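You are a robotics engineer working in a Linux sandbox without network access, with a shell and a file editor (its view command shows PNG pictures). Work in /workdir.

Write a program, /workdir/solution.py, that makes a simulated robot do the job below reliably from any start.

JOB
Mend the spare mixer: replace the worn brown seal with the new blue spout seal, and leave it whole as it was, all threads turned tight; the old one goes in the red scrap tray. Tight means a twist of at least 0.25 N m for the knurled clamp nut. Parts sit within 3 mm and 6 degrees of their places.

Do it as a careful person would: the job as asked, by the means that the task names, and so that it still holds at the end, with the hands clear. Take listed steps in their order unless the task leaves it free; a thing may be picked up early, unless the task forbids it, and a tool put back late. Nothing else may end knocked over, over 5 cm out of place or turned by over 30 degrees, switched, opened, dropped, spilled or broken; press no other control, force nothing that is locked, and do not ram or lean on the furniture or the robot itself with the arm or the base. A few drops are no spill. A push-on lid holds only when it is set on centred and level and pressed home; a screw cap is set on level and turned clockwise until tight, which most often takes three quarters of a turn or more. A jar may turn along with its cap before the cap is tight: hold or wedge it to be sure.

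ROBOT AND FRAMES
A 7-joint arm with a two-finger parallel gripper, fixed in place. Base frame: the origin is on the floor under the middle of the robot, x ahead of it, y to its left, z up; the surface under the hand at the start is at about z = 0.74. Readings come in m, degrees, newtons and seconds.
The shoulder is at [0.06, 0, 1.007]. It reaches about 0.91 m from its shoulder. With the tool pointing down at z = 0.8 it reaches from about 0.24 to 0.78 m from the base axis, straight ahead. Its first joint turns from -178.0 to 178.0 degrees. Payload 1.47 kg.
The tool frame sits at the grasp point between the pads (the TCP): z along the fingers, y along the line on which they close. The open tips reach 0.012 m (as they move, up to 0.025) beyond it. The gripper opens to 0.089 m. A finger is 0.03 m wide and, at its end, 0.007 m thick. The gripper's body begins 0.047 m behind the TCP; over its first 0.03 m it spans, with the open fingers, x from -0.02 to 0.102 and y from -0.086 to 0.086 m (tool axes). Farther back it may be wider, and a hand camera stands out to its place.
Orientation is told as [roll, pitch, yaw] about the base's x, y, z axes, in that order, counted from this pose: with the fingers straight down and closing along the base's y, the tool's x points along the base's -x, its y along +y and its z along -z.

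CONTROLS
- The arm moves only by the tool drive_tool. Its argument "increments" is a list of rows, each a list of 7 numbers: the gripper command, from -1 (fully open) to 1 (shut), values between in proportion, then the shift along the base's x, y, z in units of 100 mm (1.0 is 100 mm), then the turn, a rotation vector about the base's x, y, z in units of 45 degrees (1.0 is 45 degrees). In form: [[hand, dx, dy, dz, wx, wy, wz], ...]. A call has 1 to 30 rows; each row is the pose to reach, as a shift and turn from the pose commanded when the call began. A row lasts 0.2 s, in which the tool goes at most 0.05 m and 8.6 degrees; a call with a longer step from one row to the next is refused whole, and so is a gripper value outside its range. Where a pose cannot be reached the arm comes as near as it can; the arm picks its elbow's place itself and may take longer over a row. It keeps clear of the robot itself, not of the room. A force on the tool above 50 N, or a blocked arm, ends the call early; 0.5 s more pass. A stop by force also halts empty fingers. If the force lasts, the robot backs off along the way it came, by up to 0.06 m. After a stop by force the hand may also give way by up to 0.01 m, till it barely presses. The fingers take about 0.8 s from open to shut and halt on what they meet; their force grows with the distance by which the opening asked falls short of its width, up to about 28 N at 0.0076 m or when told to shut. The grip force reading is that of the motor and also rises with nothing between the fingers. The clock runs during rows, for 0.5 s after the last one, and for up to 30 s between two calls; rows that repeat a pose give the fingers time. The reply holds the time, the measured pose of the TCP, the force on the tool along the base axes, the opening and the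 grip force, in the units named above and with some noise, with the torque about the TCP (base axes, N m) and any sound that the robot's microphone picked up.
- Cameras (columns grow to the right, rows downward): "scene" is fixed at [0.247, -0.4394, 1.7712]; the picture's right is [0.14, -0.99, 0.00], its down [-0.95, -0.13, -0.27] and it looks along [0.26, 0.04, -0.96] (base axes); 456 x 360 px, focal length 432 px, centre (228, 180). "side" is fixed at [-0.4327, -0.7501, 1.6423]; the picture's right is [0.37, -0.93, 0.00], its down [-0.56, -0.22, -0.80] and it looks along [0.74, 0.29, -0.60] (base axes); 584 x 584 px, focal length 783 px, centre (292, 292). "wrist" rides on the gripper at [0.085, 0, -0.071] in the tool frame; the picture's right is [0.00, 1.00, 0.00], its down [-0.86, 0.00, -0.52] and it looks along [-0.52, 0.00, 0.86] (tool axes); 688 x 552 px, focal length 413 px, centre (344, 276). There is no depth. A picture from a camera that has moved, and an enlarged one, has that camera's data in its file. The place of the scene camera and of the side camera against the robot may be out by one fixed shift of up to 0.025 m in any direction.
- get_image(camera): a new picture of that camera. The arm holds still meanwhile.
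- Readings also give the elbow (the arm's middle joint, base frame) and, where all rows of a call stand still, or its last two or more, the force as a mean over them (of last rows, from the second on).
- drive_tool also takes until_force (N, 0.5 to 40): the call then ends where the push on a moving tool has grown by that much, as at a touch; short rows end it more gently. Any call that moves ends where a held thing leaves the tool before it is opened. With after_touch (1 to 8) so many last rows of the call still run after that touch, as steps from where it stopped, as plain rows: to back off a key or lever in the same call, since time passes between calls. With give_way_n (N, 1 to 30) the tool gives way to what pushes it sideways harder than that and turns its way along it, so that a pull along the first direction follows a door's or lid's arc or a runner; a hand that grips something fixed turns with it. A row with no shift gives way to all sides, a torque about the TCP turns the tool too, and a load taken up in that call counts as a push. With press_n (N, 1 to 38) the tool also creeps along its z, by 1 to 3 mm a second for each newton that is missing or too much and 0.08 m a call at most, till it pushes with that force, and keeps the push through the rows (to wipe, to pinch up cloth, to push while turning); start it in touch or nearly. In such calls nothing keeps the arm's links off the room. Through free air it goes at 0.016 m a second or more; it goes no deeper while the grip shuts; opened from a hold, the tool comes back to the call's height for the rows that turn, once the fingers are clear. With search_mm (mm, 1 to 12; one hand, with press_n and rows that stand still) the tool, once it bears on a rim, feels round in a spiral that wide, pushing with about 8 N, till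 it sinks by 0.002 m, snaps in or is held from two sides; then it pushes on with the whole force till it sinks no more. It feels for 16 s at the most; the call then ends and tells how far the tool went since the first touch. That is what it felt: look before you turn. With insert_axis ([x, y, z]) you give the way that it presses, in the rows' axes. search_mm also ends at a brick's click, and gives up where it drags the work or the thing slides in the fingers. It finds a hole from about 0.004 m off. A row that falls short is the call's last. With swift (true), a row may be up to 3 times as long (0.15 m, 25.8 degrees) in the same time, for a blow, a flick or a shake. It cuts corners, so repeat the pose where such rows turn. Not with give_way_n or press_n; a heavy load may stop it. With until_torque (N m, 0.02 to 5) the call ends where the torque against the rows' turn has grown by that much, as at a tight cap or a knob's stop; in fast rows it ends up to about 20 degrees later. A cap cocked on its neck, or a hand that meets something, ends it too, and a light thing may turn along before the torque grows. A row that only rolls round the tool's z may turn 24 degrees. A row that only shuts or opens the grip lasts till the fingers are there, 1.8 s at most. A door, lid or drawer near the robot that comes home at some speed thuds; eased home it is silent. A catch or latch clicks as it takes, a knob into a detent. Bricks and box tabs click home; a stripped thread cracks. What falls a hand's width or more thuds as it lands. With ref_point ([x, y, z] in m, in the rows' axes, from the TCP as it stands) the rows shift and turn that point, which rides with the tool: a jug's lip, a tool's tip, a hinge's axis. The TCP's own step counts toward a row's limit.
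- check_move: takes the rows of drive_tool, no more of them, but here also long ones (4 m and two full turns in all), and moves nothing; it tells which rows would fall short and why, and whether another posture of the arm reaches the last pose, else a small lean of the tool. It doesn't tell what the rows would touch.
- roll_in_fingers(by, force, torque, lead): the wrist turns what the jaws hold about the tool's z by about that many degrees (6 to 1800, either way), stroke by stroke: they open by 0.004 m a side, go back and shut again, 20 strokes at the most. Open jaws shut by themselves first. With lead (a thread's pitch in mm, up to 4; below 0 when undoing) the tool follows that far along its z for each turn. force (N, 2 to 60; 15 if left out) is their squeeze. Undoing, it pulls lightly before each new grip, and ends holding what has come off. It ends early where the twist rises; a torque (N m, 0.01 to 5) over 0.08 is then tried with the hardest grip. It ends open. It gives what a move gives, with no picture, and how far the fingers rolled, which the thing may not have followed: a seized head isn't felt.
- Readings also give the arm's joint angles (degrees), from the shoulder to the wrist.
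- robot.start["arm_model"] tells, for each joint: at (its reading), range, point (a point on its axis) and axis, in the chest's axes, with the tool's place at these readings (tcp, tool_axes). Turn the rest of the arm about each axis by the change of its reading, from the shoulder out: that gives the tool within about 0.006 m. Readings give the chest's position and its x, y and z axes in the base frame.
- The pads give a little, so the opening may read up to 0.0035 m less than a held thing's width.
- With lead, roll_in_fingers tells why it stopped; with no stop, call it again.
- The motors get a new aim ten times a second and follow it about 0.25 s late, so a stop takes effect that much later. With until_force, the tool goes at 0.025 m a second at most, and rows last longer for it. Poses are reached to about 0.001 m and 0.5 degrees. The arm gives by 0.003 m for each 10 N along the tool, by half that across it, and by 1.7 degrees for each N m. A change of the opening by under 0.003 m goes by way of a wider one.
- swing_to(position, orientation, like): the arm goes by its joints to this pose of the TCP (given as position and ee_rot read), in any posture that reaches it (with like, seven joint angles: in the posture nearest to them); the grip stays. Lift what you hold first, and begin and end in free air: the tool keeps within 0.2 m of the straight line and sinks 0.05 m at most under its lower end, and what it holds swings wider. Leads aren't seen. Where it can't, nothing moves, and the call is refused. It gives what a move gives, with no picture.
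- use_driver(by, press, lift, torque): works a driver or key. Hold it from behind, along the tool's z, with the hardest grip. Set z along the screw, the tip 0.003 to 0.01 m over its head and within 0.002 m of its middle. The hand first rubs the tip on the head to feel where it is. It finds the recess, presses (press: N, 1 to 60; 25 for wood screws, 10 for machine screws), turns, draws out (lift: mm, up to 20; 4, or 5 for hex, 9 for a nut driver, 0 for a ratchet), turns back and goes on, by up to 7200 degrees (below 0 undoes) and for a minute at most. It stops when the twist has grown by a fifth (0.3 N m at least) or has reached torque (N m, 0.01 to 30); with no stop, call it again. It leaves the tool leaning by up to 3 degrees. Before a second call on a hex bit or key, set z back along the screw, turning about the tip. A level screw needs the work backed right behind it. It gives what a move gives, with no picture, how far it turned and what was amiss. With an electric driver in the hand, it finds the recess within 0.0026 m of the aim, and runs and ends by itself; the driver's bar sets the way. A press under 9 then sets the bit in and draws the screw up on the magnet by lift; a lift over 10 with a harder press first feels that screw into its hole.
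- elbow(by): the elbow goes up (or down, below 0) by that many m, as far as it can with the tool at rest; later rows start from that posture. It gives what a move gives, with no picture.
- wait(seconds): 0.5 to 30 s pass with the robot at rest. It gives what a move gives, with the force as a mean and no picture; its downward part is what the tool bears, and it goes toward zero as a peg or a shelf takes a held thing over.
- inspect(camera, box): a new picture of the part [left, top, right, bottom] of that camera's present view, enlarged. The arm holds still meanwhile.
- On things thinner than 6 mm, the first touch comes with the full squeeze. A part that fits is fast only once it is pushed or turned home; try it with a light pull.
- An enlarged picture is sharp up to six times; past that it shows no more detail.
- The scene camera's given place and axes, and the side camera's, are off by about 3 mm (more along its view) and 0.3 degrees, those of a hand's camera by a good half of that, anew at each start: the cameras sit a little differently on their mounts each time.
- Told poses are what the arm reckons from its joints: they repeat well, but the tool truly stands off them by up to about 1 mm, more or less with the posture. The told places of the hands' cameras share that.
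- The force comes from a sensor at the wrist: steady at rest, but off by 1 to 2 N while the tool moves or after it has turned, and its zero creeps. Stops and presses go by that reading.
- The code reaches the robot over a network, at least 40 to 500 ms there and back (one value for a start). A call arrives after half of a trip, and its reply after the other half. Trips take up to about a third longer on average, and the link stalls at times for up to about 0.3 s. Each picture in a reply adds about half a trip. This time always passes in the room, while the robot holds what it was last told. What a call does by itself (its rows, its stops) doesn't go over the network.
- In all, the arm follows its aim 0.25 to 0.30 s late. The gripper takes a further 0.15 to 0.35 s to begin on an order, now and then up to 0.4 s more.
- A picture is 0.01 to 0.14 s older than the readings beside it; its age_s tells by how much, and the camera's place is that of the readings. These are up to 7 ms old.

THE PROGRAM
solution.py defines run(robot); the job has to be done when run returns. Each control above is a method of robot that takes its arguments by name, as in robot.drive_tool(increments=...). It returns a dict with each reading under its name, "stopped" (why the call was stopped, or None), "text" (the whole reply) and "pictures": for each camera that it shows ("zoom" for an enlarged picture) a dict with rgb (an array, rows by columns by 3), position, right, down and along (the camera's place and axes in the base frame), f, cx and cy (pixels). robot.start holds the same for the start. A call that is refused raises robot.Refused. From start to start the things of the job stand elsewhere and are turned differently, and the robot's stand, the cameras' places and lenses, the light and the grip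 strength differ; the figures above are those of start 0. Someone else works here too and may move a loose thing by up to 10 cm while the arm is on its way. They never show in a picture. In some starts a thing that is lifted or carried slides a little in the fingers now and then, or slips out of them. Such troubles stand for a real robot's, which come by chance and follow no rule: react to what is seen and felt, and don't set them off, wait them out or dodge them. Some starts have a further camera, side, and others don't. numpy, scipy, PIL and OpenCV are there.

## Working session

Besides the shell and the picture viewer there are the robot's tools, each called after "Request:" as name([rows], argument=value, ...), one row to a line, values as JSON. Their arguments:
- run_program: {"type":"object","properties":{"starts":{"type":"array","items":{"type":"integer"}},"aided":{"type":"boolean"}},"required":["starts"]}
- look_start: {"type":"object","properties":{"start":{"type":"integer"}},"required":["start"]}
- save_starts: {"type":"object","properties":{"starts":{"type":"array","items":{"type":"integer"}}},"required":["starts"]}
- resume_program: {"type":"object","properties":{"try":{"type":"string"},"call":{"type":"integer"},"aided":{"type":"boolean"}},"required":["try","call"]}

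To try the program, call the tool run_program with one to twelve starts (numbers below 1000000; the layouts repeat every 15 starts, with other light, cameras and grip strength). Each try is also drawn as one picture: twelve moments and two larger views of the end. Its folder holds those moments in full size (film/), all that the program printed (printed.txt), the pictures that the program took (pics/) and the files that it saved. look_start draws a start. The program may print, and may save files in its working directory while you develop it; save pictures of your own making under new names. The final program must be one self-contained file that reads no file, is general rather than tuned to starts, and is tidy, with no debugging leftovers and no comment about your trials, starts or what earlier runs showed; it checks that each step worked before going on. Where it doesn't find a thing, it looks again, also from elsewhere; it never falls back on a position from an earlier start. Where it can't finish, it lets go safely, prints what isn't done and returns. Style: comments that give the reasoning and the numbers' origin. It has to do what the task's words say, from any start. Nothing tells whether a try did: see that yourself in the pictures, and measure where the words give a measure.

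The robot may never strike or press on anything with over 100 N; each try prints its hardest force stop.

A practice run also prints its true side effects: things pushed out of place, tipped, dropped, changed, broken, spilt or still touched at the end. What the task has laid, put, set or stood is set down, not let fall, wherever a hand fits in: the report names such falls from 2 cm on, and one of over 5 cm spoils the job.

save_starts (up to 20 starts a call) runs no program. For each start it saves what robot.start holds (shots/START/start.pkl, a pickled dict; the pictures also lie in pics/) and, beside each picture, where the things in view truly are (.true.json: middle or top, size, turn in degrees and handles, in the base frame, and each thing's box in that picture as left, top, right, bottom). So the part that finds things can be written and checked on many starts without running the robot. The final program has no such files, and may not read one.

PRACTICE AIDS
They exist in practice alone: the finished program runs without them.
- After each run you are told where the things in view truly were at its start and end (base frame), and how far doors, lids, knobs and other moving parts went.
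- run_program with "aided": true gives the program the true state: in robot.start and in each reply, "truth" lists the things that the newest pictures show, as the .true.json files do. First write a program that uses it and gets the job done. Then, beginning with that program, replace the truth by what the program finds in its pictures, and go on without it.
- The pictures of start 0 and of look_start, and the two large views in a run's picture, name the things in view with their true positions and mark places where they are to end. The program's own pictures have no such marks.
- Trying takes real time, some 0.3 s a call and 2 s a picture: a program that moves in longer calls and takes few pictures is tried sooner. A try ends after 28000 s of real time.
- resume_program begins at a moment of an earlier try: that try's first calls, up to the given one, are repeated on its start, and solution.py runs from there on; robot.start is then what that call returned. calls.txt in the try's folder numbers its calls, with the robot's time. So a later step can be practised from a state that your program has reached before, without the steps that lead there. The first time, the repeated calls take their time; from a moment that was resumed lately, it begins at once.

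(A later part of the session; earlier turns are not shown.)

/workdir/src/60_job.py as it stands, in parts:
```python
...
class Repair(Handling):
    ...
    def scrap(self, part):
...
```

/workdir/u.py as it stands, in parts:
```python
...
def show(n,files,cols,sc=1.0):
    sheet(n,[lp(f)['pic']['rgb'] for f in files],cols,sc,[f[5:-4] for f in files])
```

```bash
cd /workdir; cat > lg.sh <<'E'
# usage: lg.sh run pattern
for d in runs/$1; do echo "## $d"; grep -E "$2" $d/log.txt | sed -E 's/^    //; s/ at \[[^]]*\]//; s/truetilt/tt/; s/LOOK_IN_HAND/LIH/; s/SEEN_ON_SEAT/SEAT/; s/ t[0-9.]+ \[/ [/; s/stopped in row//' | cut -c1-${3:-150}; done
E
sh lg.sh '022_start[15]' 'SEEN_ON_SEAT|SET_DOWN|LOWER|SEARCH spout|ASLANT|SEARCH brown'; sh lg.sh 022_start8 'lower<' | grep -v "load<"; python3 -c "
from u import *
show('a.png',[sorted(glob.glob(f'runs/022_start{s}/p*seenonseat-spout.pkl'))[i] for s,i in ((1,0),(1,1),(8,1))]+[sorted(glob.glob('runs/022_start9/p*find-scrap.pkl'))[0]],4,0.6)"
```

```text
## runs/022_start1
SET_DOWN handle tool [0.0 0.1 -45.1] uv [-16.6 -19.6] miss 0 sc 0.77
SET_DOWN dome cover tool [-0.1 1.1 -45.1] uv [-2.2 -14.4] miss 0 sc 0.79
SET_DOWN clamp nut tool [0.2 -0.5 -45.0] uv [7.4 -12.4] miss 0 sc 0.80
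SET_DOWN slide ring tool [0.1 -2.0 -45.0] uv [-10.9 -10.1] miss 0 sc 0.71
SET_DOWN spout tool [-0.2 7.8 -45.1] uv [20.6 -5.2] miss 0 sc 0.61
SET_DOWN brown seal tool [-0.9 44.2 -135.0] uv [26.5 9.6] miss 0 sc 0.77
SEARCH brown seal tilt 1.6 yaw 90.0 ERR [1.0 0.6 -3.8] tt 0 yaw 16.0 all 2:0.77 2:0.71 11:0.70 10:0.69 11:0.69 sc 0.77
LOWER blue seal True sc 0.00
SEAT blue seal [-0.1 -0.0 -0.9] tilt 0.4 yaw 44.9 ERR [-0.3 0.2 -0.9] tt 0 yaw -18.0 sc 0.53
SEARCH spout tilt 10.0 yaw 44.9 ERR [0.5 0.6 -1.3] tt 10 yaw 45.0 all 10:0.54 10:0.46 sc 0.60
LOWER spout True sc 0.00
SEAT spout [0.5 0.1 1.0] tilt 1.7 yaw 45.0 ERR [1.3 -1.4 0.4] tt 2 yaw 45.0 sc 0.65
LOWER slide ring True sc 0.00
SEAT slide ring [-0.4 0.0 0.7] tilt 0.8 yaw 44.9 ERR [0.6 -0.6 0.2] tt 2 yaw 56.0 sc 0.63
LOWER clamp nut True sc 0.00
SEAT clamp nut [-0.2 -0.4 -0.3] tilt 0.7 yaw 44.9 ERR [0.5 -0.1 -0.6] tt 0 yaw 158.0 sc 0.74
## runs/022_start5
SET_DOWN handle tool [0.0 0.1 -135.4] uv [-1.4 -22.4] miss 0 sc 0.74
SET_DOWN dome cover tool [0.2 1.2 -135.1] uv [32.6 -13.2] miss 0 sc 0.80
SET_DOWN clamp nut tool [0.2 -0.1 -135.0] uv [16.9 -12.8] miss 0 sc 0.78
SET_DOWN slide ring tool [0.2 -1.9 -115.1] uv [24.6 -7.6] miss 0 sc 0.74
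SET_DOWN spout tool [0.0 7.8 -134.6] uv [-1.8 -13.6] miss 0 sc 0.59
SET_DOWN brown seal tool [0.1 45.4 124.8] uv [17.6 3.1] miss 0 sc 0.79
SEARCH brown seal tilt 2.5 yaw 90.0 ERR [0.7 -0.1 -4.5] tt 0 yaw -58.0 all 3:0.76 14:0.66 6:0.66 6:0.65 16:0.61 sc 0.76
LOWER blue seal True sc 0.00
SEAT blue seal [-0.1 -0.1 -0.8] tilt 0.1 yaw -45.1 ERR [0.5 1.5 -0.8] tt 0 yaw -176.0 sc 0.54
SEARCH spout tilt 10.0 yaw -45.1 ERR [0.1 1.4 0.2] tt 10 yaw -45.0 all 10:0.56 sc 0.56
LOWER spout True sc 0.00
SEAT spout [0.1 -0.2 0.9] tilt 2.1 yaw -45.2 ERR [-1.1 0.3 -0.1] tt 2 yaw -45.0 sc 0.68
LOWER slide ring True sc 0.00
SEAT slide ring [-0.6 0.5 1.1] tilt 1.3 yaw -45.1 ERR [0.2 1.4 0.6] tt 2 yaw 5.0 sc 0.62
LOWER clamp nut True sc 0.00
SEAT clamp nut [-0.0 -0.3 0.1] tilt 0.5 yaw -45.1 ERR [-0.6 1.5 -0.2] tt 0 yaw 86.0 sc 0.71
## runs/022_start8
148 feel<lower<put_on [0.6233,-0.2476,0.8974] [-2.6,45.2,156.4] F[0.0,0.2,0.2] M[0.0,0.03,-0.02] g0.0496/20.0 E=1.27 
149 feel<lower<put_on [0.6236,-0.2469,0.8926] [-2.6,45.1,156.4] F[0.0,0.0,0.1] M[0.03,0.03,0.02] g0.0496/19.8 E=1.27 [' 11: touch']
150 lower<put_on [0.6239,-0.247,0.8929] [-2.7,45.2,156.4] F[-0.1,1.9,1.4] M[0.09,0.02,0.03] g0.0496/19.9 E=1.26 
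155 lower<put_on [0.6237,-0.2472,0.8963] [-2.6,45.2,156.4] F[0.0,-0.1,0.0] M[0.01,0.01,0.01] g0.0496/19.9 E=1.27 
156 feel<lower<put_on [0.6239,-0.2468,0.892] [-2.6,45.2,156.4] F[0.1,0.2,0.2] M[0.01,0.0,0.01] g0.0496/19.8 E=1.26 
157 feel<lower<put_on [0.6239,-0.2464,0.8347] [-2.5,45.2,156.5] F[0.1,-0.3,-0.1] M[0.09,-0.06,0.09] g0.0496/19.7 E=1.24 [' 30: touch']
177 feel<lower<put_on [0.5945,-0.2805,0.9157] [-0.4,-0.1,-135.3] F[0.1,0.3,-2.3] M[0.01,-0.05,0.0] g0.0208/21.5 E=1.23 
178 feel<lower<put_on [0.5944,-0.2808,0.9088] [-0.4,-0.1,-135.4] F[0.6,-0.2,-2.4] M[0.08,-0.07,-0.01] g0.0208/21.1 E=1.23 
179 feel<lower<put_on [0.5946,-0.2812,0.8554] [-0.4,-0.1,-135.4] F[0.3,-0.1,-1.9] M[0.07,-0.08,-0.01] g0.0208/21.5 E=1.22 [' 30: touch']
199 feel<lower<put_on [0.628,-0.2473,0.901] [0.0,-0.2,-135.0] F[0.0,0.1,0.0] M[-0.01,0.0,0.0] g0.0488/23.4 E=1.22 
200 feel<lower<put_on [0.6286,-0.2479,0.8937] [0.0,-0.2,-135.0] F[0.1,0.0,0.0] M[0.0,0.02,0.0] g0.0488/23.3 E=1.21 
201 feel<lower<put_on [0.629,-0.2479,0.8818] [0.0,-0.1,-135.0] F[-0.3,0.2,0.8] M[-0.01,-0.02,0.0] g0.0488/23.3 E=1.21 [' 10: touch']
221 feel<lower<put_on [0.6292,-0.2473,0.9025] [0.3,-0.3,-135.1] F[-0.1,0.0,-1.3] M[-0.01,-0.02,0.01] g0.0472/21.8 E=1.22 
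222 feel<lower<put_on [0.6294,-0.2474,0.8954] [0.4,-0.3,-135.1] F[0.0,0.0,-1.2] M[0.01,0.0,0.0] g0.0472/20.4 E=1.22 
223 feel<lower<put_on [0.6295,-0.2471,0.8943] [0.3,-0.3,-135.1] F[0.2,0.0,0.0] M[0.05,0.07,0.01] g0.0472/20.5 E=1.22 [' 3: touch']
```

View /workdir/pics/a.png

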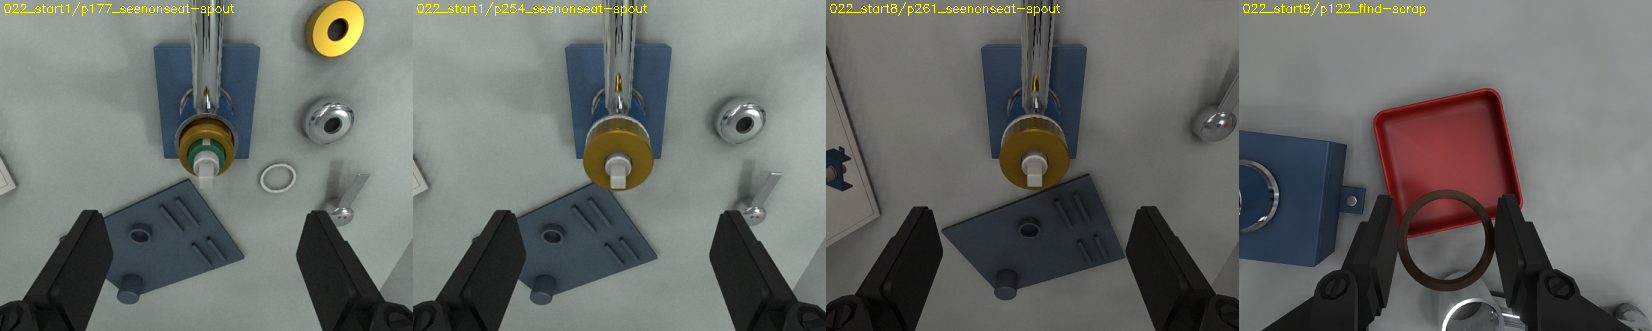

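```bash
cd /workdir && wc -l src/*.py && cat src/10_arm.py src/20_shapes.py
```

```text
  247 src/10_arm.py
  132 src/20_shapes.py
  187 src/30_vision.py
  127 src/35_things.py
  259 src/40_look.py
  167 src/50_hands.py
  276 src/60_job.py
   57 src/collect.py
   69 src/collect2.py
   35 src/dev.py
   45 src/devrun.py
   30 src/drops.py
   33 src/fumble.py
   13 src/t1.py
 1677 total
import contextlib
import copy
import itertools

import cv2
import numpy as np
from scipy import ndimage
from scipy.spatial import cKDTree
from scipy.spatial.distance import cdist
from scipy.spatial.transform import Rotation

UP = np.array([0.0, 0.0, 1.0])
OPEN = 0.089                                       # the gripper's widest opening


class Trouble(Exception):
    """A step did not work; the text says how."""


class OutOfReach(Trouble):
    """The arm cannot get there from its present posture."""


# ---------------------------------------------------------------- geometry

def wrap(degrees):
    return (degrees + 180.0) % 360.0 - 180.0


def bearing(v):
    return float(np.degrees(np.arctan2(v[1], v[0])))


def toward(degrees):
    return np.array([np.cos(np.radians(degrees)), np.sin(np.radians(degrees)), 0.0])


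def outward(p):
    """Bearing of a point from the shoulder."""
    return bearing([p[0] - 0.06, p[1]])


def stretch(p):
    """Level distance of points from the shoulder."""
    return np.hypot(p[..., 0] - 0.06, p[..., 1])


def apart(p, q):
    """Level distance between points."""
    return np.hypot(p[..., 0] - q[0], p[..., 1] - q[1])


def at_height(p, z):
    return np.array([p[0], p[1], z])


def frame(origin=(0, 0, 0), yaw=0.0, pitch=0.0, roll=0.0):
    """A placement, as a 4 x 4 matrix."""
    place = np.eye(4)
    place[:3, :3] = Rotation.from_euler("xyz", [roll, pitch, yaw], degrees=True).as_matrix()
    place[:3, 3] = origin
    return place


def carried(place, points):
    return np.asarray(points) @ place[:3, :3].T + place[:3, 3]


def local(place, points):
    return (np.asarray(points) - place[:3, 3]) @ place[:3, :3]


def tilt(place):
    return float(np.degrees(np.arccos(np.clip(place[2, 2], -1, 1))))


def righting(up):
    """The shortest turn that makes a direction point straight up."""
    turn = np.eye(4)
    axis = np.cross(up, UP)
    turn[:3, :3] = Rotation.from_rotvec(axis / np.sinc(np.arccos(np.clip(up[2], -0.999, 1)) / np.pi)).as_matrix()
    return turn


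def pose(p, heading, lean=0.0, roll=0.0):
    """A tool pose, [x, y, z, roll, pitch, yaw]: the camera lies toward `heading`, and the fingers lean that way."""
    return np.array([p[0], p[1], p[2], roll, lean, heading + 180.0])


def turn_of(q):
    return Rotation.from_euler("xyz", q[3:], degrees=True)


def angle_between(a, b):
    return float(np.degrees((turn_of(a) * turn_of(b).inv()).magnitude()))


def tool_frame(q):
    return frame(q[:3], q[5], q[4], q[3]) @ frame(pitch=180)


def pose_of(tool):
    turn = Rotation.from_matrix((tool @ frame(pitch=180))[:3, :3])
    return np.concatenate([tool[:3, 3], turn.as_euler("xyz", degrees=True)])


def shifted(q, d):
    return np.concatenate([q[:3] + d, q[3:]])


def raised_to(q, z):
    return shifted(q, UP * (z - q[2]))


def unwound(q):
    """The last joint is mid-range with the camera outward; yaws counted from there never cross its stop."""
    middle = outward(q) + 180.0
    return np.array([*q[:5], middle + wrap(q[5] - middle)])


def between(a, b, step=0.035):
    """The poses that lead from a to b, `step` metres and 7.5 degrees apart at most (a row may turn 8.6)."""
    a, b = unwound(a), unwound(b)
    n = int(max(np.linalg.norm((b - a)[:3]) / step, np.abs((b - a)[3:]).sum() / 7.5)) + 1
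    return [a + (b - a) * (i + 1) / n for i in range(n)]


def way_out(q):
    """The steepest direction in which the open fingers slide off what is between them."""
    across = tool_frame(q)[:3, 1]
    way = UP - across * across[2]
    return way / way[2]


def strain(q):
    """How awkward a pose is. The last joint should keep off its stop, and a leaning hand should point outward,
    which keeps the wrist over the clear side of the bench."""
    fingers, out = tool_frame(q)[:2, 2], toward(outward(q))[:2]
    sideways = fingers - out * max(fingers @ out, 0)
    return max(abs(wrap(q[5] - 180 - outward(q))) - 140, 0) / 10 + 3 * sideways @ sideways


def tip(gap):
    """How far the fingertips reach beyond the TCP at this opening (the linkage swings them forward)."""
    return float(np.interp(gap, [0.0, 0.02, 0.04, 0.05, 0.06, 0.07, OPEN],
                           [0.025, 0.0253, 0.024, 0.0228, 0.021, 0.0187, 0.012]))


# ---------------------------------------------------------------- the arm

class Arm:
    """Drives the tool and keeps track of the commanded pose, from which every row counts."""

    def __init__(self, robot):
        self.robot = robot
        self.hand = -1.0
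        self.note(robot.start)
        self.aim = self.at.copy()

    def note(self, reply):
        self.reply = reply
        self.at = np.array([*reply["position"], *reply["ee_rot"]], float)
        self.force = np.array(reply.get("mean force", reply["force"]), float)
        self.moment, self.gap = np.array(reply["moment"], float), reply["finger_gap"]

    def rows(self, poses):
        back = turn_of(self.aim).inv()
        return np.array([[self.hand, *((q - self.aim)[:3] / 0.1), *((turn_of(q) * back).as_rotvec(degrees=True) / 45)]
                         for q in poses]).tolist()

    def drive(self, poses, **stops):
        """Through these poses, a row each; True if a call was stopped."""
        for i in range(0, len(poses), 30):
            start, batch = self.aim, poses[i:i + 30]
            self.note(self.robot.drive_tool(increments=self.rows(batch), **stops))
            self.aim = batch[-1].copy()
            if "out of reach" in self.reply["text"]:
                self.aim = self.at.copy()
                raise OutOfReach("a pose was out of reach")
            if self.reply["stopped"]:
                way = (self.aim - start)[:3]
                if "row's line" in self.reply["text"] and way @ way > 0:
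                    self.aim[:3] = start[:3] + way * ((self.at - start)[:3] @ way) / (way @ way)
                else:
                    self.aim = self.at.copy()
                if "left the tool" in self.reply["text"]:
                    raise Trouble("it slipped out of the fingers")
                return True
        return False

    def move(self, *goals, step=0.035, rest=0):
        """Straight legs through free air, which have to arrive; `rest` more rows let the arm come to rest."""
        poses = [q for a, b in zip((self.aim, *goals), goals) for q in between(a, b, step)]
        if self.drive(poses + poses[-1:] * rest):
            raise Trouble(f"a move was stopped ({self.reply['stopped']})")
        if np.linalg.norm((self.at - self.aim)[:3]) > 0.008 or angle_between(self.at, self.aim) > 5:
            self.aim = self.at.copy()
            raise OutOfReach("the arm did not arrive")

    def reaches(self, *goals):
        poses = [q for a, b in zip((self.aim, *goals), goals) for q in between(a, b)[::-6][::-1]]
        return "would fall short" not in self.robot.check_move(increments=self.rows(poses))["text"]

    def feel(self, way, force, step=0.003):
        """Creep along `way` till the push has grown by `force`; True at a touch. The stop comes about a row late."""
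        return self.drive(between(self.aim, shifted(self.aim, way), step), until_force=force)

    def load(self):
        """Force and torque at rest; a single torque reading scatters by 0.03 N m, so four are taken."""
        readings = []
        for _ in range(4):
            self.drive([self.aim])
            readings.append([self.force, self.moment])
        return np.mean(readings, 0)

    def spin(self, by, step, rise=0.0, **stops):
        """Turn about the upright tool's own axis, anticlockwise from above; True if stopped."""
        shares = np.linspace(0, 1, int(abs(by) / step) + 2)[1:]
        return self.drive([pose_of(tool_frame(self.aim) @ frame(-UP * rise * s, -by * s)) for s in shares], **stops)

    def ease(self):
        """Gripping something fixed, move the aim toward its middle; the arm gives by 0.15 mm for each newton."""
        across = tool_frame(self.aim)[:3, 1]
        self.drive([shifted(self.aim, 0.6 * across * (((self.at - self.aim)[:3] + 0.00015 * self.force) @ across))])

    def roll(self, **how):
        """Roll what the fingers hold, stroke by stroke; gives the reason for the stop, if any."""
        self.note(self.robot.roll_in_fingers(**how))
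        self.aim = self.at.copy()
        self.set_gap(self.gap)
        return self.reply["stopped"] or ""

    def set_gap(self, gap):
        """The opening for the rows to come."""
        self.hand = float(np.clip(1.0 - 2.0 * gap / OPEN, -1.0, 1.0))

    def grip(self, gap):
        self.set_gap(gap)
        self.drive([self.aim] * 3)

    def swing(self, goal):
        """Go by the joints into the plain posture: elbow up, in the vertical plane through the goal."""
        side = outward(goal)
        like = [side, 20.0, 0.0, 90.0, 0.0, 70.0 - goal[4], wrap(side + 180.0 - goal[5])]
        self.note(self.robot.swing_to(position=goal[:3].tolist(), orientation=wrap(goal[3:]).tolist(),
                                      like=[float(x) for x in like]))
        self.aim = goal.copy()


# ---------------------------------------------------------------- shapes

def along_line(a, b, spacing):
    """Points on a straight edge, each with the edge's direction."""
    length = np.linalg.norm(b - a)
    n = int(length / spacing)
    return np.hstack([a + np.outer((np.arange(n) + 0.5) / max(n, 1), b - a), np.tile((b - a) / length, (n, 1))])


def box_corners(low, high):
    return np.array(list(itertools.product(*zip(low, high))))


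class Lathe:
    """A solid of revolution. `section` is its outline, (r, z) in mm, anticlockwise; `sharp` lists the corners
    that show as an edge from any side; the others show only where they are its skyline."""

    def __init__(self, section, sharp=(), place=frame()):
        self.section, self.sharp, self.place = np.array(section) / 1000.0, sharp, place

    def contains(self, points):
        p = local(self.place, points)
        r, z = np.hypot(p[..., 0], p[..., 1]), p[..., 2]
        inside = np.zeros(r.shape, bool)
        for (r0, z0), (r1, z1) in zip(self.section, np.roll(self.section, -1, 0)):
            if z0 != z1:
                inside ^= ((z0 > z) != (z1 > z)) & (r < r0 + (z - z0) * (r1 - r0) / (z1 - z0))
        return inside

    def corners(self):
        return np.array([toward(angle) * r + UP * z for r, z in self.section for angle in range(0, 360, 15)])

    def edges(self, eye):
        eye, found = local(self.place, eye), []
        sides = np.roll(self.section, -1, 0) - self.section
        for i, (r, z) in enumerate(self.section):
            angle = np.linspace(0, 2 * np.pi, int(2 * np.pi * r / 0.002), endpoint=False)
            c, s = np.cos(angle), np.sin(angle)
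            faces = [dz * (eye[0] * c + eye[1] * s - r) > dr * (eye[2] - z) for dr, dz in (sides[i - 1], sides[i])]
            shows = faces[0] | faces[1] if i in self.sharp else faces[0] ^ faces[1]
            found.append(np.stack([r * c, r * s, 0 * c + z, -s, c, 0 * c], 1)[shows])
            dr, dz = sides[i]
            reach, need = dz * np.hypot(eye[0], eye[1]), dz * r + dr * (eye[2] - z)
            if abs(need) < reach:                  # the sight grazes this cone along two lines
                for sign in (-1, 1):
                    out = toward(bearing(eye) + sign * np.degrees(np.arccos(need / reach)))
                    found.append(along_line(out * r + UP * z, out * (r + dr) + UP * (z + dz), 0.002))
        return np.vstack(found)


class Slab:
    """A box that hangs from its top face; sizes in mm. The edges of the broad face toward the eye show, and from
    the side those of both."""

    def __init__(self, length, width, depth, place, spacing=0.003):
        self.half, self.place, self.spacing = np.array([length, width, depth]) / 2000.0, place, spacing

    def contains(self, points):
        return (np.abs(local(self.place, points) + UP * self.half[2]) < self.half).all(-1)

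    def corners(self):
        return box_corners(-self.half, self.half) - UP * self.half[2]

    def edges(self, eye):
        eye = local(self.place, eye)
        faces = [self.half * np.array([[1, 1, z], [-1, 1, z], [-1, -1, z], [1, -1, z]])
                 for z, out in ((0, 1), (-2, -1)) if out * eye[2] > -0.4 * np.linalg.norm(eye)]
        return np.vstack([along_line(face[i - 1], face[i], self.spacing) for face in faces for i in range(4)])


def band(outer, height):
    """A ring that fits over the post; its bore is chamfered."""
    return Lathe([(21.65, 0), (outer, 0), (outer, height), (21.65, height), (20.7, height - 1), (20.7, 1)],
                 (0, 1, 2, 3))


def placed(shape, place):
    """A shape, which is a list of solids, moved to a place."""
    solids = [copy.copy(solid) for solid in shape]
    for solid in solids:
        solid.place = place @ solid.place
    return solids


def inside(shape, points):
    return np.any([np.zeros(points.shape[:-1], bool)] + [solid.contains(points) for solid in shape], 0)


def hidden(shape, points, eye):
    """Which points the shape hides from the eye."""
    sight = (eye - points) / np.linalg.norm(eye - points, axis=1, keepdims=True)
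    return inside(shape, points[:, None] + sight[:, None] * np.geomspace(0.0007, 0.14, 46)[:, None]).any(1)


def outline(shape, place, eye):
    """The points on a shape's edges that show from `eye`, and the edges' directions there."""
    shape = placed(shape, place)
    edges = [(solid.place, solid.edges(eye)) for solid in shape]
    points = np.vstack([carried(own, e[:, :3]) for own, e in edges])
    ways = np.vstack([e[:, 3:] @ own[:3, :3].T for own, e in edges])
    shows = ~hidden(shape, points, eye)
    return points[shows], ways[shows]


def filling(shape, spacing):
    """A grid of points inside the shape."""
    grid = np.mgrid[-0.06:0.17:spacing, -0.06:0.061:spacing, 0.001:0.17:spacing].reshape(3, -1).T
    return grid[inside(shape, grid)]


# Sizes as measured on the mixer. Origin: on the axis at the part's foot; x runs toward the spout.
SEAL = [band(25.1, 6)]
RING = [band(24.5, 5.1)]
NUT = [Lathe([(20.5, 0), (23.4, 0), (24.2, 0.8), (24.3, 22.55), (23.3, 23.55), (9.9, 23.55), (9.4, 23.05), (9.4, 12),
              (20.5, 12)], (0, 1, 4, 5))]
DOME = [Lathe([(25, 0), (27.4, 0), (27.4, 16.9), (25.35, 21.5), (15.4, 22.8), (10.5, 24.5), (10.5, 18), (25, 18)],
              (0, 5))]
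HANDLE = [Lathe([(0, 0), (19, 0), (20, 1), (20, 18.8), (18.45, 20.8), (9, 23), (0, 23)], (1, 3)),
          Slab(69.4, 15.7, 5, frame([0.051, 0, 0.0267], pitch=-11.7)),
          Slab(9.4, 9.4, 0.2, frame(), 0.0008),    # the socket below and the two dots above tell which way up it is
          *[Lathe([(0, 0), (2.5, 0), (2.5, 0.2), (0, 0.2)], (2,), frame([0.0042, y, 0.024])) for y in (-0.004, 0.004)]]
SPOUT = [band(24.5, 41),
         Lathe([(0, 0), (10.5, 0), (10.5, 125), (0, 125)], (), frame([0.024, 0, 0.0187], pitch=74.3)),
         Lathe([(0, 0), (11.5, 0), (11.5, 26), (8, 34), (0, 38)], (1,), frame([0.153, 0, 0.023]))]
TRAY = [Slab(110, 110, 22, frame(UP * 0.022))]
PLATE = [Slab(120, 100, 35, frame(UP * 0.035))]
POST = [Lathe([(14.15, 70), (20.2, 70), (20.2, 132.2), (19.6, 132.9), (18.6, 134), (14.15, 134)], (3, 4, 5))]
BODY = [Lathe([(0, 35), (24.5, 35), (24.5, 70), (0, 70)])]
CARTRIDGE = [Lathe([(0, 120), (12.5, 120), (12.5, 141.6), (8.5, 141.6), (8.5, 151), (7.5, 152), (0, 152)], (2, 3, 5)),
             Slab(9, 9, 16, frame(UP * 0.168), 0.0006)]
```

```bash
cd /workdir && cat src/30_vision.py src/35_things.py
```

```text
# ---------------------------------------------------------------- fitting shapes to pictures

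def sample(image, uv):
    uv = uv.astype(np.float32)
    return cv2.remap(image, uv[..., 0], uv[..., 1], cv2.INTER_LINEAR)


class View:
    """A picture of the hand camera, with the tool's placement and opening at that moment.
    `mount` is the camera's offset from its told place, in the tool's axes."""

    def __init__(self, picture, tool, gap, mount, shrink=1):
        self.rgb = cv2.resize(np.float32(picture["rgb"]), None, fx=1 / shrink, fy=1 / shrink,
                              interpolation=cv2.INTER_AREA)
        self.tool, self.gap = tool, gap
        self.eye = np.array(picture["position"]) + tool[:3, :3] @ mount
        self.axes = np.array([picture["right"], picture["down"], picture["along"]])
        self.f, self.centre = picture["f"] / shrink, np.array([picture["cx"], picture["cy"]]) / shrink - 0.5
        # The square root evens out the grain and lifts the contrast between dark colours.
        tone = cv2.GaussianBlur(np.sqrt(self.rgb + 4.0), (0, 0), 0.8)
        self.slopes = [cv2.Sobel(tone, cv2.CV_32F, *d, scale=1 / 8) for d in ((1, 0), (0, 1))]
        self.contrast = cv2.medianBlur(np.linalg.norm(cv2.GaussianBlur(np.dstack(self.slopes), (0, 0), 1.0), axis=2), 3)
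        self.rough = View(picture, tool, gap, mount, 2 * shrink) if self.f > 650 else None

    def pixels(self, points):
        p = (points - self.eye) @ self.axes.T
        return self.centre + self.f * p[..., :2] / np.maximum(p[..., 2:], 1e-3)

    def shows(self, points):
        """Which points lie in the picture and not behind a finger."""
        uv = self.pixels(points)
        shows = ((uv > 2) & (uv < np.array(self.rgb.shape[1::-1]) - 3)).all(-1)
        eye, p = local(self.tool, self.eye), local(self.tool, points)
        for x in (-0.016, -0.008, 0.0, 0.008, 0.016):          # slices through the fingers, which are 30 mm wide
            share = (eye[0] - x) / np.maximum(eye[0] - p[..., 0], 1e-6)
            out = np.abs(eye[1] + share * (p[..., 1] - eye[1])) - self.gap / 2
            back = tip(self.gap) + 0.002 - (eye[2] + share * (p[..., 2] - eye[2]))
            shows &= ~((share < 1) & (back > 0) & (out > -0.001) & (out < np.maximum(0.013, 1.5 * back - 0.035)))
        return shows

    def colour(self, points):
        """The median colour at those of the points that show."""
        points = points[self.shows(points)]
        return np.median(sample(self.rgb, self.pixels(points)[None])[0], 0) + 1 if len(points) else np.ones(3)

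    def busy(self, points):
        """Which of a grid of points have an edge on them; the bare bench and soft shadows stay under 0.2."""
        return sample(self.contrast, self.pixels(points)) > 0.22

    def without(self, mask):
        """The same view, with no edges where the mask is set."""
        view = copy.copy(self)
        view.slopes = [s * ~mask[..., None] for s in self.slopes]
        return view

    def covered_by(self, points):
        """The pixels within 3 mm of any of the points."""
        mask = np.zeros(self.contrast.shape, np.uint8)
        for (u, v), far in zip(np.rint(self.pixels(points)), np.linalg.norm(points - self.eye, axis=1)):
            cv2.circle(mask, (int(u), int(v)), int(0.003 * self.f / far + 1), 1, -1)
        return mask > 0

    def same_as(self, earlier):
        """The pixels whose edges are also in an earlier view from the same pose."""
        rays = np.array([[1, 1, 2], [-1, 1, 2], [-1, -1, 2], [1, -1, 2]]) @ self.axes / 4
        warp = cv2.getPerspectiveTransform(*(np.float32(v.pixels(self.eye + rays)) for v in (earlier, self)))
        old = cv2.warpPerspective(cv2.dilate(earlier.contrast, np.ones((5, 5))), warp, self.contrast.shape[::-1])
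        return (old > 0.15) & (self.contrast < 1.6 * old)


def edges_across(view, uv, normals, reach):
    """For every pixel on the line across each outline point: where on that line the nearest edge of the right
    direction lies, and how clear it is (0 to 1)."""
    t = np.arange(-reach, reach + 1.0)
    gx, gy = (sample(g, uv[:, None] + normals[:, None] * t[:, None]) for g in view.slopes)
    nx, ny = normals[:, :1, None], normals[:, 1:, None]
    across, lengthwise = np.linalg.norm(gx * nx + gy * ny, axis=2), np.linalg.norm(gy * nx - gx * ny, axis=2)
    before, after = np.roll(across, 1, 1), np.roll(across, -1, 1)
    clear = across ** 2 / (across ** 2 + 0.15 ** 2) * np.exp(-(2.5 * lengthwise / (across + 1e-6)) ** 2)
    peak = (across > before) & (across >= after) & (clear > 0.15)
    peak[:, [0, -1]] = False
    where = t + 0.5 * (after - before) / np.maximum(2 * across - before - after, 1e-6)
    nearest = ndimage.distance_transform_edt(~peak, (1e4, 1), return_distances=False, return_indices=True)[1]
    return np.take_along_axis(where * peak, nearest, 1), np.take_along_axis(clear * peak, nearest, 1)


def shares(uv):
    """How much each outline point counts: less where they crowd in the picture, as on a circle seen edge-on."""
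    share = 1 / np.exp(-cdist(uv, uv, "sqeuclidean") / 8).sum(1)
    return share / share.sum()


def freedom(shift, turn, axes=frame()):
    """How far a thing may be off: mm along and degrees about the given axes, as columns of small moves."""
    spread = np.concatenate([np.array(shift) / 1000.0, np.radians(turn)])
    return (np.kron(np.eye(2), axes[:3, :3]) * spread)[:, spread > 0]


def nudged(place, move):
    place = place.copy()
    place[:3, :3] = Rotation.from_rotvec(move[3:]).as_matrix() @ place[:3, :3]
    place[:3, 3] += move[:3]
    return place


def snap(view, shape, place, free, starts, drawn, cover=()):
    """From each start (in units of `free`), pull the outline onto the picture's edges by robust least squares.
    `drawn` is how far `place` is from the guess already. Gives the moves and their scores, best first."""
    points, ways = outline(shape, place, view.eye)
    shows = view.shows(points) & ~hidden(cover, points, view.eye)
    if shows.sum() < max(0.4 * len(points), 20):
        return starts[:1], np.zeros(1)
    points, ways = points[shows], ways[shows]
    uv = view.pixels(points)
    normals = (view.pixels(points + 1e-4 * ways) - uv)[:, ::-1] * [1, -1]
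    normals /= np.linalg.norm(normals, axis=1, keepdims=True)
    rates = np.stack([((view.pixels(points + 0.01 * (m[:3] + np.cross(m[3:], points - place[:3, 3]))) - uv)
                       * normals).sum(1) / 0.01 for m in free.T], 1)
    reach = int(min(np.abs(starts @ rates.T).max(), 120)) + 8
    where, clear = edges_across(view, uv, normals, reach)
    rows, moves, n = np.arange(len(uv)), starts.copy(), free.shape[1]
    squares = (rates[:, :, None] * rates[:, None, :]).reshape(len(uv), -1)
    for blur in (6.0, 4.0, 3.0, 2.0, 1.5, 1.2, 1.0, 1.0, 1.0)[4 * (len(starts) == 1):]:
        t = moves @ rates.T
        at = np.clip(np.rint(t).astype(int) + reach, 0, 2 * reach)
        miss = where[rows, at] - t
        weight = clear[rows, at] * np.exp(-0.5 * (miss / blur) ** 2)
        normal = (weight @ squares).reshape(-1, n, n) + 8.0 * np.eye(n)       # the guess pulls like 8 points
        moves += np.linalg.solve(normal, ((weight * miss) @ rates - 8.0 * (moves + drawn))[..., None])[..., 0]
    scores = weight @ shares(uv) - 0.002 * ((moves + drawn) ** 2).sum(1)
    order = np.argsort(-scores)
    return moves[order], scores[order]


def fit(view, shape, guess, free, tries=200, cover=()):
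    """The placement near `guess` whose outline lies best on the picture's edges, and its score: about the share of
    the outline that does. `cover` is what may hide it. An enlarged picture is first fitted at the plain size."""
    n = free.shape[1]
    starts = np.random.default_rng(0).normal(size=(tries, n)) * np.linspace(0, 1.2, tries)[:, None] ** 0.5
    if view.rough:
        place, score = fit(view.rough, shape, guess, free, tries, cover)
        moves, _ = snap(view, shape, place, free, 0.15 * starts[:40], np.zeros(n), cover)
        return nudged(place, free @ moves[0]), score
    moves, _ = snap(view, shape, guess, free, starts, np.zeros(n), cover)
    best = (guess, 0.0)
    for _ in range(tries // 50):                   # the rates hold only near the guess: redo the best few in place
        move = moves[0]
        moves = moves[np.linalg.norm(moves - move, axis=1) > 0.4]
        for share, count in ((0.5, 40), (0.2, 15), (0.0, 1)):
            more, scores = snap(view, shape, nudged(guess, free @ move), free, starts[:count] * share, move, cover)
            move = move + more[0]
        if scores[0] > best[1]:
            best = (nudged(guess, free @ move), float(scores[0]))
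        if not len(moves):
            break
    return best


def best_of(fits):
    return max(fits, key=lambda found: found[1], default=(None, 0.0))


def hunt(view, shape, rest, centre, half, turns, keep):
    """The `keep` likeliest placements of a shape that lies as `rest` does, within `half` of `centre` and turned by
    any of `turns`. A 4 mm grid of them is scored by how well the picture's edges run along the outline."""
    gx, gy = view.slopes
    xx, yy, xy = (cv2.GaussianBlur(m.sum(2), (0, 0), 2.0) for m in (gx * gx, gy * gy, gx * gy))
    grain = np.dstack([xx - yy, 2 * xy]) / (xx + yy + 0.02)[..., None]
    line = np.arange(-half, half + 0.001, 0.004)
    grid = np.stack([*np.meshgrid(line, line), np.zeros((len(line),) * 2)], -1).reshape(-1, 3)
    scores, places = [], [frame(at_height(centre, 0), turn) @ rest for turn in turns]
    for place in places:
        points, ways = outline(shape, place, view.eye)
        evenly = np.searchsorted(np.cumsum(shares(view.pixels(points))), np.linspace(0.01, 0.99, 60))
        points, ways = points[evenly], ways[evenly]
        way = view.pixels(points + 1e-4 * ways) - view.pixels(points)
        angle = np.float32(2 * np.arctan2(way[:, 0], -way[:, 1]))
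        x, y, z = np.float32(view.axes @ grid.T)[..., None] + np.float32(view.axes @ (points - view.eye).T)[:, None]
        z = np.maximum(z, 1e-3) / np.float32(view.f)
        seen = cv2.remap(grain, x / z + float(view.centre[0]), y / z + float(view.centre[1]), cv2.INTER_NEAREST)
        scores.append((seen[..., 0] @ np.cos(angle) + seen[..., 1] @ np.sin(angle)) / len(points))
    scores = np.reshape(scores, (len(places), len(line), len(line)))
    scores[scores < ndimage.maximum_filter(scores, (3, 5, 5))] = -1
    peaks = [divmod(i, len(grid)) for i in np.argsort(-scores, None)[:keep]]
    return [frame(grid[j]) @ places[i] for i, j in peaks]


# ---------------------------------------------------------------- the things

TABLE = 0.74
STEM_TOP, POST_TOP = 0.168, 0.134                  # heights on the mixer count from the table
PITCH, THREAD_TURNS = 0.0015, 4                    # the nut's thread
TWIST = 0.45                                       # N m: well over the 0.25 asked, under the 0.6 where the pads slip
SQUEEZE = 0.009                                    # gives the full grip, yet empty fingers stay off the loose stem
PLAY = 0.016                                       # the fingers come and go this much wider than the part
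SEEN = 0.36                                        # a fit's score is over 0.4 on the thing, under 0.3 beside it

# Colours: ranges of red/green and blue/green, with the grey bench as white.
GREY = ((0.75, 1.2), (0.85, 1.35))
BRASS = ((1.1, 1.6), (0.0, 0.6))
BROWN = ((1.2, 1.7), (0.6, 0.92))
BLUE = ((0.0, 0.72), (1.55, 9.0))
RED = ((1.5, 9.0), (0.8, 1.2))


def hand_boxes(gap):
    """One side of the hand as boxes in the tool's frame: finger, knuckle, body with camera, wrist."""
    return [([-0.015, gap / 2, -0.017], [0.015, gap / 2 + 0.009, tip(gap)]),
            ([-0.018, gap / 2, -0.047], [0.018, gap / 2 + 0.042, -0.017]),
            ([-0.025, 0.0, -0.077], [0.102, 0.086, -0.047]),
            ([-0.060, 0.0, -0.250], [0.102, 0.086, -0.077])]


def hand_corners(gap):
    """The corners of each of those boxes, on both sides."""
    corners = np.array([box_corners(*box) for box in hand_boxes(gap)])
    return np.hstack([corners, corners * [1, -1, 1]])


def hand_room(tool, gap, points):
    """The least distance from the points to the hand."""
    p = local(tool, points)
    p[:, 1] = np.abs(p[:, 1])
    return min(np.linalg.norm(np.maximum(np.maximum(low - p, p - high), 0), axis=1).min(initial=1.0)
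               for low, high in hand_boxes(gap))


class Thing:
    """Something to be found on the bench. `turns` are the turns about the vertical that look different."""

    def __init__(self, name, shape, colour, turns=(0,), spacing=0.003):
        self.name, self.shape, self.colour, self.turns = name, shape, colour, turns
        self.body = filling(shape, spacing)
        self.hull = np.vstack([carried(solid.place, solid.corners()) for solid in shape])
        self.round = len(turns) == 1
        self.rests = [frame()]                     # the ways it lies when all is well
        self.place = None                          # where it was last seen or put
        self.mounted = False                       # it is on its seat
        self.lost_at = None                        # where it left the fingers, as long as it may lie any way up

    def points(self, place=None):
        return carried(self.place if place is None else place, self.body)

    def middle(self, place=None):
        return self.points(place).mean(0)

    def lying(self, pitch=0.0, roll=0.0, floor=0.0):
        """Its placement when it lies tipped like that on a floor."""
        turn = frame(pitch=pitch, roll=roll)
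        return frame(UP * (floor - carried(turn, self.hull)[:, 2].min())) @ turn


class Part(Thing):
    """A part of the mixer. Its foot sits at the height `seat` and begins to fit closely at `entry`.
    `hold` is the tool's pose, in the part's frame, that puts it on, and `width` the opening then.
    `falls` are the (pitch, roll) in which it can come to rest; the first is the right way up."""

    def __init__(self, name, shape, colour, seat, entry, width, hold, falls, turns=(0,), waist=None):
        super().__init__(name, shape, colour, turns)
        self.seat, self.entry, self.width, self.hold, self.lean = seat, entry, width, tool_frame(hold), hold[4]
        self.height = shape[0].section[:, 1].max()
        self.waist = frame(UP * min(self.height / 2, 0.008)) if waist is None else waist
        self.rests = [self.lying(*falls[0])]
        self.falls = [self.lying(*fall) for fall in falls]

    def holds(self):
        """The plain holds: those with which it goes on the mixer."""
        return [frame(yaw=turn) @ self.hold for turn in (range(0, 360, 15) if self.round else [0])]

    def odd_holds(self):
        """Pinches across its round `waist` from all sides, with the middle or either edge of the pads."""
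        bite = min(self.height / 2, 0.008)
        return [self.waist @ frame(yaw=turn, pitch=pitch) @ frame([x, 0, bite - tip(self.width)])
                for turn in range(0, 360, 15) for pitch in range(0, 360, 15) for x in (0, -0.009, 0.009)]

    def landing(self, in_hand):
        """The tool's placement, over a floor at z = 0, that sets the part down most nearly the right way up when it
        is held like that, and by how many degrees it misses. A millimetre of fall counts as two degrees."""
        exact = frame(-(self.rests[0] @ np.linalg.inv(in_hand))[:3, 3]) @ self.rests[0] @ np.linalg.inv(in_hand)
        lean, way = np.radians(np.mgrid[0:56:5, 0:360:10].reshape(2, -1))
        ups = np.vstack([exact[2, :3], np.c_[np.sin(lean) * np.cos(way), np.sin(lean) * np.sin(way), -np.cos(lean)]])
        own = (carried(in_hand, self.hull) @ ups.T).min(0)
        hand = (hand_corners(self.width + PLAY) @ ups.T).min(1)
        low = np.minimum(own, hand[0])
        fall = own - low + np.maximum(ups @ (in_hand @ self.waist)[:3, 3] - own - 0.032, 0)
        miss = np.degrees(np.arccos(np.clip(ups @ ups[0], -1, 1))) + 2000 * fall
        miss += 1000 * ((hand[1:].min(0) < low + 0.006) | (ups[:, 2] > -0.57))
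        best = np.argmin(miss)
        return frame(-UP * low[best]) @ righting(exact[:3, :3] @ ups[best]) @ exact, miss[best]


def by_corner(z):
    """The hold on a seal. Its seat is deeper under the stem's top than the fingers are long, so the hand leans by
    45 degrees and pinches it with the pads' lower corners, which end `z` over its foot."""
    leaning = pose([0, 0, z], 180, 45)
    return shifted(leaning, -tool_frame(leaning)[:3, :3] @ [-0.015, 0, tip(0.05)])


def mixer_parts():
    """From the top down, and last the new seal. The fingertips end just over the part below."""
    cup = [(0, 0), (90, 0), (180, 0), (25, 0), (155, 0)]
    hoop = [(0, 0), (20, 0), (40, 0), (60, 0), (90, 0)]        # it may lean on something or stand on edge
    return [Part("handle", HANDLE, GREY, 0.154, STEM_TOP, 0.040, pose([0, 0, 0.027], 180),
                 [(0, 0), (8, 90), (8, -90), (-6, 180)], range(0, 360, 6)),
            Part("dome cover", DOME, GREY, 0.128, 0.1455, 0.055, pose([0, 0, 0.025], 180), cup),
            Part("clamp nut", NUT, BRASS, 0.122, POST_TOP, 0.048, pose([0, 0, 0.027], 180), cup),
            Part("slide ring", RING, GREY, 0.117, POST_TOP, 0.049, pose([0, 0, 0.0238], 180), hoop),
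            # Held by its hub the spout swings down, so it is held by the tube. It lies on hub and nozzle.
            Part("spout", SPOUT, GREY, 0.076, POST_TOP, 0.021, pose([0.048, 0, 0.039], 180),
                 [(10, 0), (5, 90), (5, -90), (-7.5, 180)], range(0, 360, 4), frame([0.052, 0, 0.0266], pitch=74.3)),
            Part("brown seal", SEAL, BROWN, 0.070, POST_TOP, 0.050, by_corner(-0.0005), hoop),
            Part("blue seal", SEAL, BLUE, 0.070, POST_TOP, 0.050, by_corner(-0.003), hoop)]
```

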